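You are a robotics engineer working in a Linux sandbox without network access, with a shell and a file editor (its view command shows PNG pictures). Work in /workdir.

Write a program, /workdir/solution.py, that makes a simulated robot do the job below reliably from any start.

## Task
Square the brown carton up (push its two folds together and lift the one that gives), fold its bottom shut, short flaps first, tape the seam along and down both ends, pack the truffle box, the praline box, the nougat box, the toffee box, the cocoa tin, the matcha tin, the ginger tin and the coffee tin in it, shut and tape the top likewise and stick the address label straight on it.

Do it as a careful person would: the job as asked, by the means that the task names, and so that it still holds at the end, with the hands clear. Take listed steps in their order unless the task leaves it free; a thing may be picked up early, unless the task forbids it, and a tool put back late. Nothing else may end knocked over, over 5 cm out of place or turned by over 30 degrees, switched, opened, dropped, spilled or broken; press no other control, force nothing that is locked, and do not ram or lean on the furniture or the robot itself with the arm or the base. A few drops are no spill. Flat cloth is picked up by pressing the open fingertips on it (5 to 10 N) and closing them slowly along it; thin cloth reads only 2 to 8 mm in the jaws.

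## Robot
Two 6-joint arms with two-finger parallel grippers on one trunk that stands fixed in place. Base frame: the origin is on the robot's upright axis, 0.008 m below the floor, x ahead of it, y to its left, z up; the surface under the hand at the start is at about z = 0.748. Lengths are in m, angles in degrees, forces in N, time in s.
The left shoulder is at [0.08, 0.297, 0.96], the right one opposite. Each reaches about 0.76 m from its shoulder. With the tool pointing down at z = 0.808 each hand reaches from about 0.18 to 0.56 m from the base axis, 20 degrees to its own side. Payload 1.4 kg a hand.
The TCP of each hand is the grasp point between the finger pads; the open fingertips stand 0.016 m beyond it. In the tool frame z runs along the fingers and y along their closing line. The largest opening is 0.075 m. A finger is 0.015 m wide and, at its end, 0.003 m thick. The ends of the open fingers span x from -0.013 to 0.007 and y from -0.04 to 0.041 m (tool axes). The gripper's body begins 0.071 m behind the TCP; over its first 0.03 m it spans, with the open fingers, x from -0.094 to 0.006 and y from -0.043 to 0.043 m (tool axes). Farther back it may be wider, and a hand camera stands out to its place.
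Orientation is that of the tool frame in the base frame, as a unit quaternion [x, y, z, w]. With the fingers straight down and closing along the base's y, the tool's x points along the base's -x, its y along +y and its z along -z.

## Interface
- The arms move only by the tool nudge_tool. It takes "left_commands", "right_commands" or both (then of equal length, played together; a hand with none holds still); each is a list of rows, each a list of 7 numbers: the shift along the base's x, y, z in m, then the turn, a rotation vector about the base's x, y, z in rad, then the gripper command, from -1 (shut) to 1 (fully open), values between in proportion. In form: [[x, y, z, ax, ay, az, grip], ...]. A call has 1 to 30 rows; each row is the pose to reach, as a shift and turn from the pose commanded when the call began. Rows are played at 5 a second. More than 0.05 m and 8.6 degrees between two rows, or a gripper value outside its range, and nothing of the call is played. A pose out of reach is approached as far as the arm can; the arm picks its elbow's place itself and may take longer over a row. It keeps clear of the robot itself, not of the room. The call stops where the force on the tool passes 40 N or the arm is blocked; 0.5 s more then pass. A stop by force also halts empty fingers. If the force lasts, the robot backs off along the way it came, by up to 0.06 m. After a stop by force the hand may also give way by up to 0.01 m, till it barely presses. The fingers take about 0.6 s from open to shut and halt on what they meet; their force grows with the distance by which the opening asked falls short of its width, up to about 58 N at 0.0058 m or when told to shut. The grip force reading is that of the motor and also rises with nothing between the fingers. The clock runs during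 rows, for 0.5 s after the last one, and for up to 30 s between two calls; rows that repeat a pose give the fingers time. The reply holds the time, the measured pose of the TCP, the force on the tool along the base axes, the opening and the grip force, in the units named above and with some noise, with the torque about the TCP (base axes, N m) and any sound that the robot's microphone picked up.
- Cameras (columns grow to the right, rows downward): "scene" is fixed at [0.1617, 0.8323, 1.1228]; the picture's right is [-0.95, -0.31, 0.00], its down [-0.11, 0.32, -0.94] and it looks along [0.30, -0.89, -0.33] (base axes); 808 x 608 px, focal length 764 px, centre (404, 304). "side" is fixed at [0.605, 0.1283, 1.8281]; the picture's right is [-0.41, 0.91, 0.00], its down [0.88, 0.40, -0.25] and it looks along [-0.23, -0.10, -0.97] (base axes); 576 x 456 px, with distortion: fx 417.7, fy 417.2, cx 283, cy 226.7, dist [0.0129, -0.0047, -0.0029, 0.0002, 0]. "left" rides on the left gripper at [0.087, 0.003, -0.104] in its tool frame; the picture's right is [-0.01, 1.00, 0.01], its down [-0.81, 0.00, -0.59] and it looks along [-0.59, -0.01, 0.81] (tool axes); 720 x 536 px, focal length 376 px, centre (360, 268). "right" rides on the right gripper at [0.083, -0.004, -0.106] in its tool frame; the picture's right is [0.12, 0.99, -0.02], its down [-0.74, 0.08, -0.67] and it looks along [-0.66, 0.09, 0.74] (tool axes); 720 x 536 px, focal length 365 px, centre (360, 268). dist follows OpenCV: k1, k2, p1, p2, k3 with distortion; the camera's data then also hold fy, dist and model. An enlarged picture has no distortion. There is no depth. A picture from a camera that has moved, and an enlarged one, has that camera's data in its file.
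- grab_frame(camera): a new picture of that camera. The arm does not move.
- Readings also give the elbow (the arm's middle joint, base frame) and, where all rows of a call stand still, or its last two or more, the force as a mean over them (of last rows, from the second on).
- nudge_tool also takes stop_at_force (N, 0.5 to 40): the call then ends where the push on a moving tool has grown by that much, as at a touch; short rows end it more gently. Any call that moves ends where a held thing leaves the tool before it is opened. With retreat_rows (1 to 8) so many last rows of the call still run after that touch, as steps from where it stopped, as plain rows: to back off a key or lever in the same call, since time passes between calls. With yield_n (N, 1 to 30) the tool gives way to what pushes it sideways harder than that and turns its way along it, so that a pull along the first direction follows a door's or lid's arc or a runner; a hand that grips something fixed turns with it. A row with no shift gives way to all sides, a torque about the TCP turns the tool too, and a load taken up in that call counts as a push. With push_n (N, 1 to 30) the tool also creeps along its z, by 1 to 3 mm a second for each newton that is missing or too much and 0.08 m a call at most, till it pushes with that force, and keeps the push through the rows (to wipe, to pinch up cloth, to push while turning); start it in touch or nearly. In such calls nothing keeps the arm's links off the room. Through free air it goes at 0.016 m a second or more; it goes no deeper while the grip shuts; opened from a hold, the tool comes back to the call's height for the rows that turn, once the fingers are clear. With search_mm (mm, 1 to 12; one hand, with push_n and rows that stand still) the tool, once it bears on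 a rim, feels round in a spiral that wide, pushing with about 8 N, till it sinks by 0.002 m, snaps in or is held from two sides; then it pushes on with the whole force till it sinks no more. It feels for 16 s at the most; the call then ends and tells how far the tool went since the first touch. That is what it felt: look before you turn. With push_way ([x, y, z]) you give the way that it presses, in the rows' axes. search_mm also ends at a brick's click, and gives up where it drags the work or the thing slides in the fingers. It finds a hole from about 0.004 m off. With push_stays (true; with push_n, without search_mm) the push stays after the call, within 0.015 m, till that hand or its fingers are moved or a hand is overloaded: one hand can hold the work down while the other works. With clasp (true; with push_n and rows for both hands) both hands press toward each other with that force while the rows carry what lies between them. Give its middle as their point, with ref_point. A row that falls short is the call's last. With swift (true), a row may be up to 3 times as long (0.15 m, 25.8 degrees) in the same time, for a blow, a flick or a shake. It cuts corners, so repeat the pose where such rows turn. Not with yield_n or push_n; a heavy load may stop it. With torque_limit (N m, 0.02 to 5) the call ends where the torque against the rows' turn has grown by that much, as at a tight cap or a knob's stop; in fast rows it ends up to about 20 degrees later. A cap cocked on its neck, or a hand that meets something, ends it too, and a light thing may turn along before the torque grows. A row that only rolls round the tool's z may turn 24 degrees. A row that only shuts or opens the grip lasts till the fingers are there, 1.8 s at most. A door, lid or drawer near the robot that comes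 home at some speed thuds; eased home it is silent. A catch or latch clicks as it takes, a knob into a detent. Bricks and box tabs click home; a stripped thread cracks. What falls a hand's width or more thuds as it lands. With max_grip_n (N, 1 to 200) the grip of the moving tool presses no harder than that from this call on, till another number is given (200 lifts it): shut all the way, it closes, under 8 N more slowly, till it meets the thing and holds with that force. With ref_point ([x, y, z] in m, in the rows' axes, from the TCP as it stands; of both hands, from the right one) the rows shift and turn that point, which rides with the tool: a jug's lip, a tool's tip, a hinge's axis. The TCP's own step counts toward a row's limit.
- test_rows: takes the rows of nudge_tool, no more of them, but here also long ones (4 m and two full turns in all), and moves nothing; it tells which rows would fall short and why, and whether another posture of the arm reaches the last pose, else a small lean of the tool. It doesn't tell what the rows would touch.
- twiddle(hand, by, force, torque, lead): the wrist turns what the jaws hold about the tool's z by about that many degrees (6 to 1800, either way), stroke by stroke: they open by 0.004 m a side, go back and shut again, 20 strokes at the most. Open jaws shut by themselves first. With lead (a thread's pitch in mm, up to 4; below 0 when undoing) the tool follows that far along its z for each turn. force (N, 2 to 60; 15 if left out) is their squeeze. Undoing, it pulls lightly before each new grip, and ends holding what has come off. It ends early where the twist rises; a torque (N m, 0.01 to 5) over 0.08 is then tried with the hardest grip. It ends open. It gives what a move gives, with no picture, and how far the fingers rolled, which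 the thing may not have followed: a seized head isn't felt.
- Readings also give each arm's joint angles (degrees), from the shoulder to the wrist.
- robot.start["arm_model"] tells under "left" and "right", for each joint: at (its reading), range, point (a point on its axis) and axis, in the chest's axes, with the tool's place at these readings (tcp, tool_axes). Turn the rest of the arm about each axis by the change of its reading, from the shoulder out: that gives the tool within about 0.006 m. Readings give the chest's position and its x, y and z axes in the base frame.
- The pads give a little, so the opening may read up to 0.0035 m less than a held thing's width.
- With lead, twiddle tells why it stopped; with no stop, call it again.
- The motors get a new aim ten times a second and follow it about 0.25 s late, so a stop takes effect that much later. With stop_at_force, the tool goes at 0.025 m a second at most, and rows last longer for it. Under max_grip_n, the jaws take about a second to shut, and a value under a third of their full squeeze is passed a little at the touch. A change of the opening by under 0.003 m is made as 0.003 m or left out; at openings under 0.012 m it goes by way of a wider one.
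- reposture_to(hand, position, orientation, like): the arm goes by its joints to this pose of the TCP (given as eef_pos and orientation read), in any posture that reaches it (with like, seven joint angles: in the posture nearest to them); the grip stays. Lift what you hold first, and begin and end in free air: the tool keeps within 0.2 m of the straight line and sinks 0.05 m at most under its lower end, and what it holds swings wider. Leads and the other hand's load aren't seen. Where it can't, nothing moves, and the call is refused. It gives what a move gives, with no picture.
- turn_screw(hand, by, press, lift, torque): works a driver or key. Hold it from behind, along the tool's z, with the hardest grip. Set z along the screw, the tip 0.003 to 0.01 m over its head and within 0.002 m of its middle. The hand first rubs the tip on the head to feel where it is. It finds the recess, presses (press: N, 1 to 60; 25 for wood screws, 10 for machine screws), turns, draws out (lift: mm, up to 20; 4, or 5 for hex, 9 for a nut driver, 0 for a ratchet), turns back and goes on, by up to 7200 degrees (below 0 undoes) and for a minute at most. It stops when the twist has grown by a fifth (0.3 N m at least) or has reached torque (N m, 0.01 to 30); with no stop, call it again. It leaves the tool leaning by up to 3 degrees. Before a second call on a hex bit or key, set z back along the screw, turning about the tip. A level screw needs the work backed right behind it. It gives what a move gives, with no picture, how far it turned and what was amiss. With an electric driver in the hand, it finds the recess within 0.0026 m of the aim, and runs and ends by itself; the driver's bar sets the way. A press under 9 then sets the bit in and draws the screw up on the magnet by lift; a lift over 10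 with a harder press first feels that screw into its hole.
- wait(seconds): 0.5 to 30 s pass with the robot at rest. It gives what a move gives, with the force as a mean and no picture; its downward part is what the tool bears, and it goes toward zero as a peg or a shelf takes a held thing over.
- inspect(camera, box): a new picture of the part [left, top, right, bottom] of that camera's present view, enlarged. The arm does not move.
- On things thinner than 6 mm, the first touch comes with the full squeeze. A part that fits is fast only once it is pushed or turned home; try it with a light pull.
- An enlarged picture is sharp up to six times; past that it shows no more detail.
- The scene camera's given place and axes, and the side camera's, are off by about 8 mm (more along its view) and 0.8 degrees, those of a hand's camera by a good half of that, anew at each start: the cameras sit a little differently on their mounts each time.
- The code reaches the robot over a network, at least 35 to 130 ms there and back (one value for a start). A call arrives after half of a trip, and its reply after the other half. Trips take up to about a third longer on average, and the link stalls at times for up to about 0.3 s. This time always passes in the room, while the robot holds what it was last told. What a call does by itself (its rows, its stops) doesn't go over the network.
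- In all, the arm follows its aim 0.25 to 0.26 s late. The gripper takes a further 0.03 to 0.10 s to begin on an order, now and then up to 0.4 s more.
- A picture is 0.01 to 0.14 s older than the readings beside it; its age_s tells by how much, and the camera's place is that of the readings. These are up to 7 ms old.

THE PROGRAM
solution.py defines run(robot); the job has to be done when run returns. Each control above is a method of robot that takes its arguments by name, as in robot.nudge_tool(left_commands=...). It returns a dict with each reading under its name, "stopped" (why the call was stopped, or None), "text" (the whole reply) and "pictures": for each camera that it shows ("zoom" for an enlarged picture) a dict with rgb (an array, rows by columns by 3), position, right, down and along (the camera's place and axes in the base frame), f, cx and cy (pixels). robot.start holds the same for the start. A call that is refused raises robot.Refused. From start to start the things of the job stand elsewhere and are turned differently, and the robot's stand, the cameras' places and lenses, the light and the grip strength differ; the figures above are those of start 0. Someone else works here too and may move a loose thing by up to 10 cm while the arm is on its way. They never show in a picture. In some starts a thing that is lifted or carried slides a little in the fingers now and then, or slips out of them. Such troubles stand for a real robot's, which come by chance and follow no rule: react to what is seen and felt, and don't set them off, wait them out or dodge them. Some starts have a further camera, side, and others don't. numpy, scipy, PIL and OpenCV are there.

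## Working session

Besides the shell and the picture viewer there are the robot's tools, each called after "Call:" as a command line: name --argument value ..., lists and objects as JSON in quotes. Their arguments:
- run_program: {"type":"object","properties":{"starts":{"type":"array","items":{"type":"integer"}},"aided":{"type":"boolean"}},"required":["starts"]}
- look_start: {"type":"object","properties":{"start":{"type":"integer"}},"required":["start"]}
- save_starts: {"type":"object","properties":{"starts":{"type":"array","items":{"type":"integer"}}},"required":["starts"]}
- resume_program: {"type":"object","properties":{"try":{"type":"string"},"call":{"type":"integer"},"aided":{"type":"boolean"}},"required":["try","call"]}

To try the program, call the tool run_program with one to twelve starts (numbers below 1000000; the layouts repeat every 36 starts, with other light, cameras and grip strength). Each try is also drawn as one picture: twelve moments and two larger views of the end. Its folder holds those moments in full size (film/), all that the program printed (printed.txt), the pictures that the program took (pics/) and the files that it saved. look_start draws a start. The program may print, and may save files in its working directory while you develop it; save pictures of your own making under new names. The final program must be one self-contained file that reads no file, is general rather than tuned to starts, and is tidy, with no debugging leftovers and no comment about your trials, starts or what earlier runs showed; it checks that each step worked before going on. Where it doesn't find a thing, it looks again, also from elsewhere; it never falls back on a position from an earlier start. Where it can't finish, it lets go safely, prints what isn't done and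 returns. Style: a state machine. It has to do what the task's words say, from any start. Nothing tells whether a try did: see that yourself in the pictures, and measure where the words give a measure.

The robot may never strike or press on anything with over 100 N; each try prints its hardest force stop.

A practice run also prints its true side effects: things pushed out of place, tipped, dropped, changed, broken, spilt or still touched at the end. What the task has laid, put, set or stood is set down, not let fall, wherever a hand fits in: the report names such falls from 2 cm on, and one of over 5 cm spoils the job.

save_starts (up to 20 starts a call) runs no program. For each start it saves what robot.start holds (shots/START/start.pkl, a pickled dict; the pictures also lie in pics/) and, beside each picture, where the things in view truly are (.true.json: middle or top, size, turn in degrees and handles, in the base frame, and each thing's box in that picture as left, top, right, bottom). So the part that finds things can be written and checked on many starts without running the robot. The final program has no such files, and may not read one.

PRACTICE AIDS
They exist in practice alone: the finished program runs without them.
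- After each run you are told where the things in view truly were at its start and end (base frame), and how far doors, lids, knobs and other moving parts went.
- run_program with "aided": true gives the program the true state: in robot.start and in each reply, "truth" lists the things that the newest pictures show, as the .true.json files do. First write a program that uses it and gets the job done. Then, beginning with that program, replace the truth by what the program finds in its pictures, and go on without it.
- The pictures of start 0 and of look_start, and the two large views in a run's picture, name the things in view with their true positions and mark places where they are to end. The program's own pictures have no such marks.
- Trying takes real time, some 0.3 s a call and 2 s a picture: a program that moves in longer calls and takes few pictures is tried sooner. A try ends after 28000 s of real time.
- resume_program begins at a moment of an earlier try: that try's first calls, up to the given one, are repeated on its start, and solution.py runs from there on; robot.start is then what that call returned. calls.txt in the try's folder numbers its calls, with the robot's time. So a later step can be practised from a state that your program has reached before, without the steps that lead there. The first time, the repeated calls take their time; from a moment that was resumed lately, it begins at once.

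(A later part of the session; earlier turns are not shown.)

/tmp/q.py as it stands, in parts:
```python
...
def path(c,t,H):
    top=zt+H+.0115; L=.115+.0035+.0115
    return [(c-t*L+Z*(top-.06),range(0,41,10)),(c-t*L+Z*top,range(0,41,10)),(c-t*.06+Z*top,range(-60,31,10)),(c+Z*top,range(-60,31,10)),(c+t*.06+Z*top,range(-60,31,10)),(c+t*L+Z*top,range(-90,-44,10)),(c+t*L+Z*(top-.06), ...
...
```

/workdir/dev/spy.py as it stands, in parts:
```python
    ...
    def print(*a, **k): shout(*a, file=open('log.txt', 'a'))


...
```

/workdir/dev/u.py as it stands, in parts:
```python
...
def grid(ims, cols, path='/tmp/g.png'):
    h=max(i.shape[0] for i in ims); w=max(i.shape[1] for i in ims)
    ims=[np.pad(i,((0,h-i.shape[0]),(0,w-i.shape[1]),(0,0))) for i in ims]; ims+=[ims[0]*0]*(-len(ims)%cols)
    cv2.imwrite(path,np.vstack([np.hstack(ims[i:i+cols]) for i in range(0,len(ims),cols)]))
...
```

View /workdir/runs/133_start615/film.png

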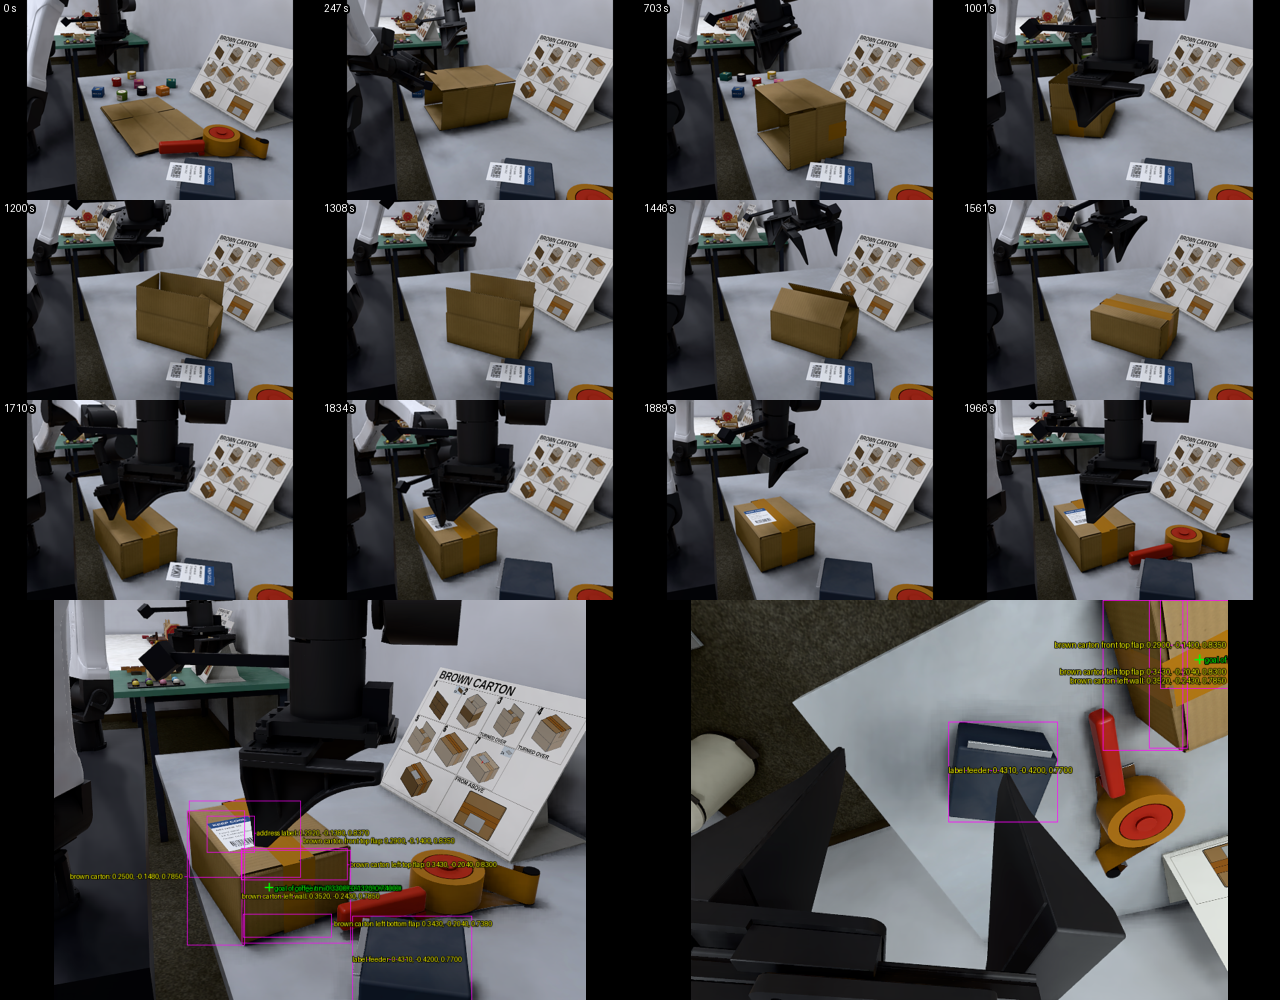

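View /workdir/runs/133_start621/film.png

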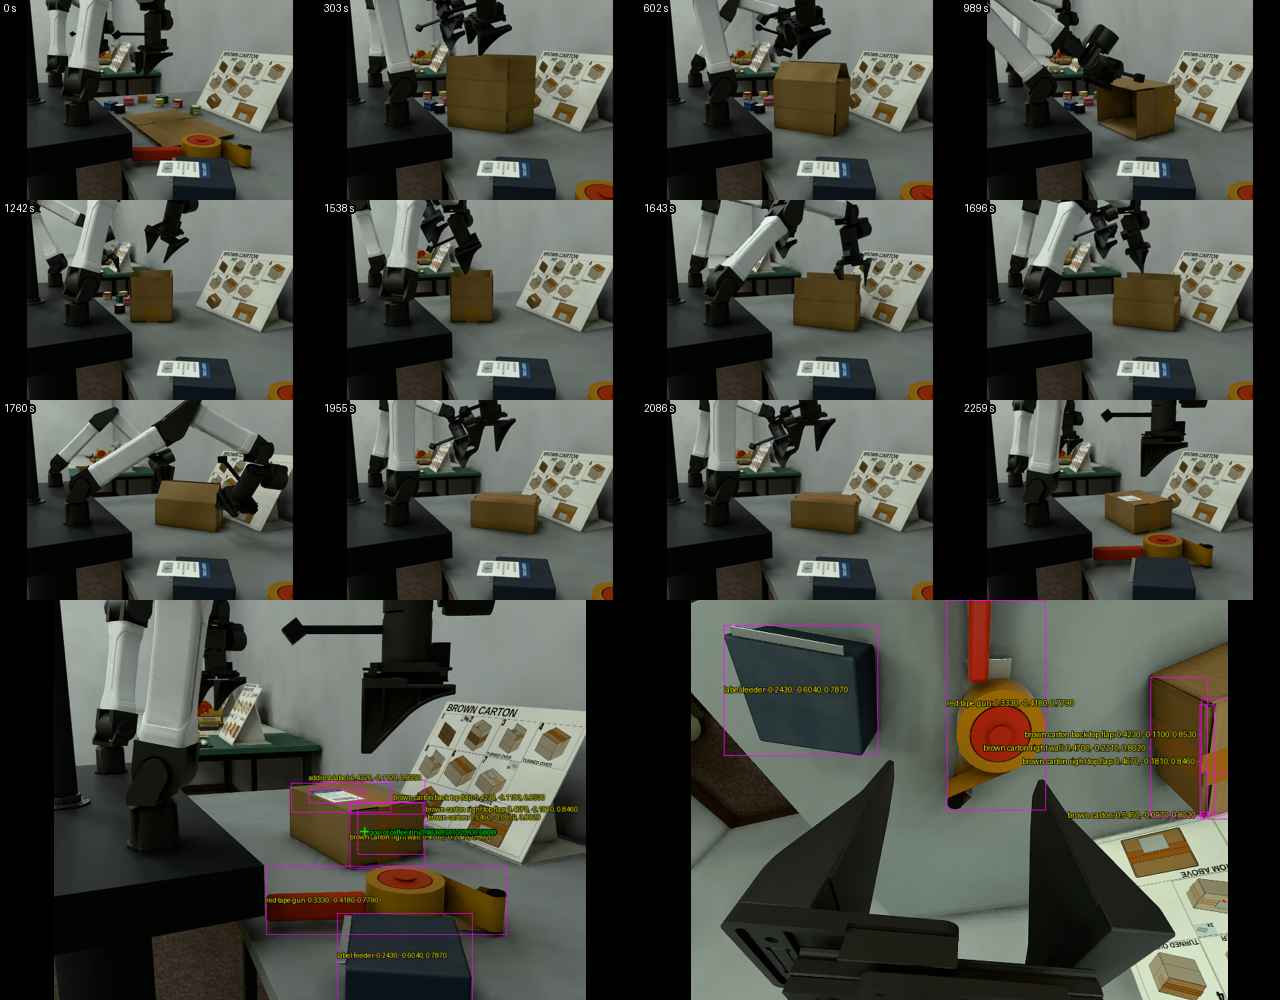

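```bash
cd /workdir; ls runs/133_start621/pics | grep png | tail -75 | tr '\n' ' '; grep grab runs/133_start621/calls.txt | tail -75 | awk '{printf "%s:%s ",$1,$2}'; sed -n '/def view/,/^def /p' dev/u.py; sed -n '/def grid/,/^def /p' dev/u.py
```

```text
646_left.png 648_left.png 652_left.png 653_scene.png 655_left.png 661_left.png 662_right.png 663_scene.png 683_left.png 691_left.png 692_right.png 693_scene.png 715_left.png 716_right.png 717_scene.png 719_left.png 721_left.png 724_left.png 726_left.png 727_scene.png 730_left.png 737_left.png 738_right.png 739_scene.png 759_left.png 767_left.png 768_right.png 769_scene.png 789_left.png 796_left.png 797_right.png 798_scene.png 813_left.png 821_left.png 822_right.png 823_scene.png 840_left.png 850_left.png 851_right.png 852_scene.png 868_left.png 881_left.png 888_left.png 889_right.png 890_scene.png 904_left.png 905_right.png 906_scene.png 909_left.png 910_right.png 911_scene.png 920_left.png 921_right.png 922_scene.png 925_left.png 926_right.png 927_scene.png 944_left.png 945_right.png 946_scene.png 950_left.png 951_right.png 952_scene.png 969_left.png 970_right.png 971_scene.png 974_left.png 975_right.png 976_scene.png 984_left.png 985_right.png 986_scene.png 989_left.png 990_right.png 991_scene.png 951:1659.0 952:1659.1 953:1659.2 956:1668.2 957:1668.3 958:1668.4 968:1686.0 969:1686.1 970:1686.2 973:1695.3 974:1695.4 975:1695.5 991:1717.9 992:1718.1 993:1718.2 997:1729.2 998:1729.3 999:1729.4 1014:1750.5 1015:1750.7 1016:1750.8 1019:1760.0 1020:1760.2 1021:1760.3 1028:1773.5 1029:1773.7 1030:1773.8 1032:1779.7 1036:1785.0 1040:1795.6 1043:1799.1 1044:1799.3 1046:1803.3 1047:1803.5 1094:1891.0 1095:1891.2 1096:1891.3 1098:1894.1 1102:1905.2 1106:1910.4 1110:1921.5 1115:1930.4 1116:1930.5 1127:1955.2 1128:1955.3 1129:1955.4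 1131:1958.9 1136:1971.0 1140:1976.4 1144:1987.2 1147:1990.6 1148:1990.7 1150:1994.8 1151:1994.9 1195:2080.4 1196:2080.5 1197:2080.6 1199:2082.8 1201:2086.2 1202:2086.3 1203:2086.4 1207:2095.8 1208:2095.9 1209:2096.1 1219:2113.9 1220:2114.0 1221:2114.1 1223:2118.4 1261:2216.3 1262:2216.4 1263:2216.6 1266:2223.1 1279:2244.4 1282:2248.3 1286:2255.7 def view(run,name):
    d,T=load('/workdir/runs/%s_start%s/v/%s.pkl'%(*run.split('_'),name)); v=View.__new__(View); v.__dict__.update(d); v.rgb=cv2.imdecode(d['rgb'],1); v.truth=T; return v
def why(arm,pose,blocks,opening=.045,hand=None):
def grid(ims, cols, path='/tmp/g.png'):
    h=max(i.shape[0] for i in ims); w=max(i.shape[1] for i in ims)
    ims=[np.pad(i,((0,h-i.shape[0]),(0,w-i.shape[1]),(0,0))) for i in ims]; ims+=[ims[0]*0]*(-len(ims)%cols)
    cv2.imwrite(path,np.vstack([np.hstack(ims[i:i+cols]) for i in range(0,len(ims),cols)]))
def drawn(found, w=400, crop=False):
```

```bash
cd /workdir; ls runs/133_start621/pics | grep -E "^(109|119).*png" | tr '\n' ' '; dev/q <<'E'
from u import *
import glob
d='/workdir/runs/133_start621/pics/'
fs=[f for k in (1093,1094,1097,1194,1195,1198) for f in glob.glob(d+'%d_*.png'%k)]
print(fs)
grid([cv2.resize(cv2.imread(f),None,fx=.8,fy=.8) for f in fs],3)
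E
```

```text
[]Traceback (most recent call last):
  File "/tmp/last_q.py", line 6, in <module>
    grid([cv2.resize(cv2.imread(f),None,fx=.8,fy=.8) for f in fs],3)
    ~~~~^^^^^^^^^^^^^^^^^^^^^^^^^^^^^^^^^^^^^^^^^^^^^^^^^^^^^^^^^^^^
  File "/workdir/dev/u.py", line 19, in grid
    h=max(i.shape[0] for i in ims); w=max(i.shape[1] for i in ims)
ValueError: max() iterable argument is empty
```

View /tmp/g.png

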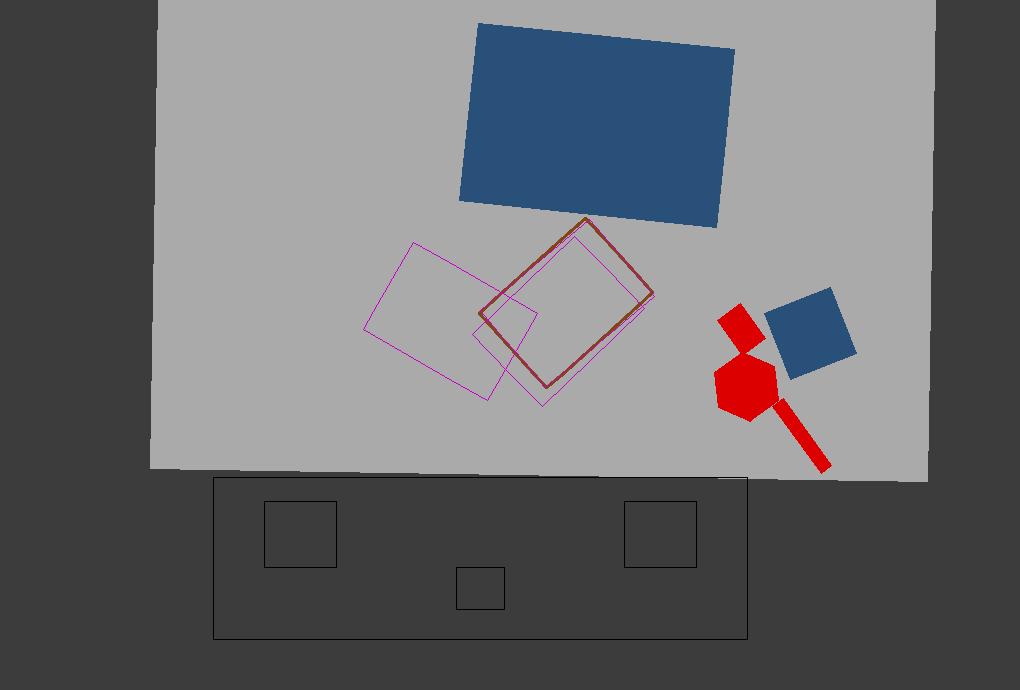

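```bash
cd /workdir; ls runs/133_start621/pics | grep png | sort -n | tail -62 | tr '\n' ' '
```

```text
1025_right.png 1026_scene.png 1030_left.png 1031_right.png 1032_scene.png 1047_left.png 1048_right.png 1049_scene.png 1052_left.png 1053_right.png 1054_scene.png 1061_left.png 1062_right.png 1063_scene.png 1065_right.png 1069_right.png 1073_right.png 1076_left.png 1077_scene.png 1079_left.png 1080_scene.png 1127_left.png 1128_right.png 1129_scene.png 1131_right.png 1135_right.png 1139_right.png 1143_right.png 1148_left.png 1149_scene.png 1160_left.png 1161_right.png 1162_scene.png 1164_right.png 1169_right.png 1173_right.png 1177_right.png 1180_left.png 1181_scene.png 1183_left.png 1184_scene.png 1228_left.png 1229_right.png 1230_scene.png 1232_right.png 1234_left.png 1235_right.png 1236_scene.png 1240_left.png 1241_right.png 1242_scene.png 1252_left.png 1253_right.png 1254_scene.png 1256_right.png 1294_left.png 1295_right.png 1296_scene.png 1299_right.png 1312_right.png 1315_right.png 1319_right.png 
```

```bash
cd /workdir; dev/q <<'E'
from u import *
import glob
d='/workdir/runs/133_start621/pics/'
fs=[f for k in (1127,1128,1131,1228,1229,1232) for f in glob.glob(d+'%d_*.png'%k)]
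grid([cv2.resize(cv2.imread(f),None,fx=.85,fy=.85) for f in fs],3)
E
```

```text
(no output)
```

View /tmp/g.png

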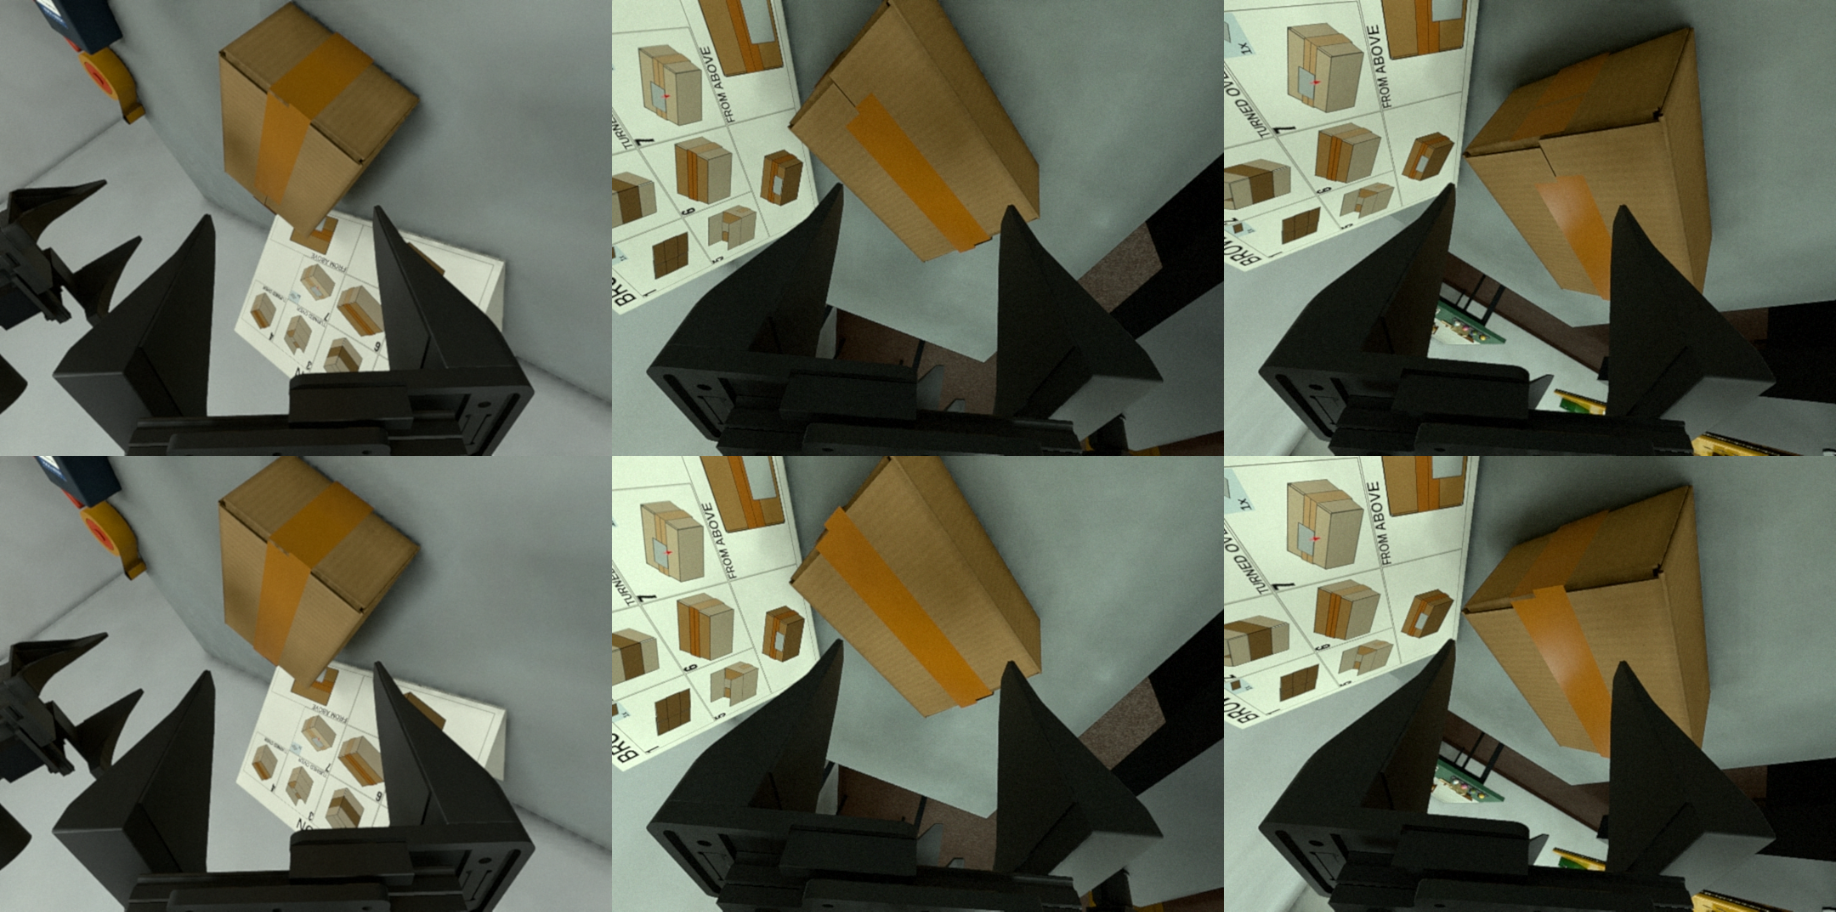

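```bash
cd /workdir; cat > dev/sheet.py <<'E'
import sys,glob,os,cv2,numpy as np
def crop(f,W=250):
    im=cv2.imread(f); h=cv2.cvtColor(im,cv2.COLOR_BGR2HSV)
    m=((h[...,0]>8)&(h[...,0]<28)&(h[...,1]>85)&(h[...,2]>40)).astype(np.uint8)
    m=cv2.morphologyEx(m,cv2.MORPH_OPEN,np.ones((9,9)))
    n,l,s,c=cv2.connectedComponentsWithStats(m); i=1+s[1:,4].argmax(); x,y,w,hh=s[i,:4]; r=int(max(w,hh)*.55)
    im=np.pad(im,((400,400),(400,400),(0,0))); cx,cy=x+w//2+400,y+hh//2+400
    im=cv2.resize(im[cy-r:cy+r,cx-r:cx+r],(W,W),interpolation=cv2.INTER_AREA)
    return np.clip(im*(190/np.percentile(im.max(2),80)),0,255).astype(np.uint8)
rows=[]
for s in sys.argv[2:]:
    fs=sorted(glob.glob('/workdir/runs/%s_start%s/pics/*.png'%(sys.argv[1],s)),key=lambda f:int(os.path.basename(f).split('_')[0]))
    ns=[int(os.path.basename(f).split('_')[0]) for f in fs]
    G=[i for i in range(1,len(fs)-3) if ns[i]-ns[i-1]>33 and 'left' in fs[i] and 'right' in fs[i+1]]
    T=[i for i in G if 'scene' in fs[i-1] and 'left' in fs[i-2]]; L=[i for i in G if 'right' in fs[i-1]]
    if not T: print(s,'none'); continue
    b=[i for i in T if ns[i]<ns[T[0]]+250][-1]; t=T[-1]
    print(s,[ns[i] for i in T],[ns[i] for i in L])
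    r=np.hstack([crop(fs[k]) for k in (b,b+1,b+3,t,t+1,t+3,(L or [t])[-1]+1)]); cv2.putText(r,s,(2,16),0,.6,(0,0,255),2); rows.append(r)
cv2.imwrite('/tmp/g.png',np.vstack(rows))
E
python3 dev/sheet.py 133 612 613 614 615 616 617; cp /tmp/g.png /tmp/g1.png; python3 dev/sheet.py 133 618 619 620 621 622
```

```text
612 [416, 950] [1002]
613 [363, 925] [975]
614 [377, 915] [986]
615 [380, 973] [1045, 1102]
616 [489, 1015] [1069]
617 [415, 944] [1015]
618 [366, 971] [1017]
619 [463, 1010] [1081]
620 [389, 894] [961]
621 [532, 1127, 1228] [1294]
622 [422, 977] [1029]
```

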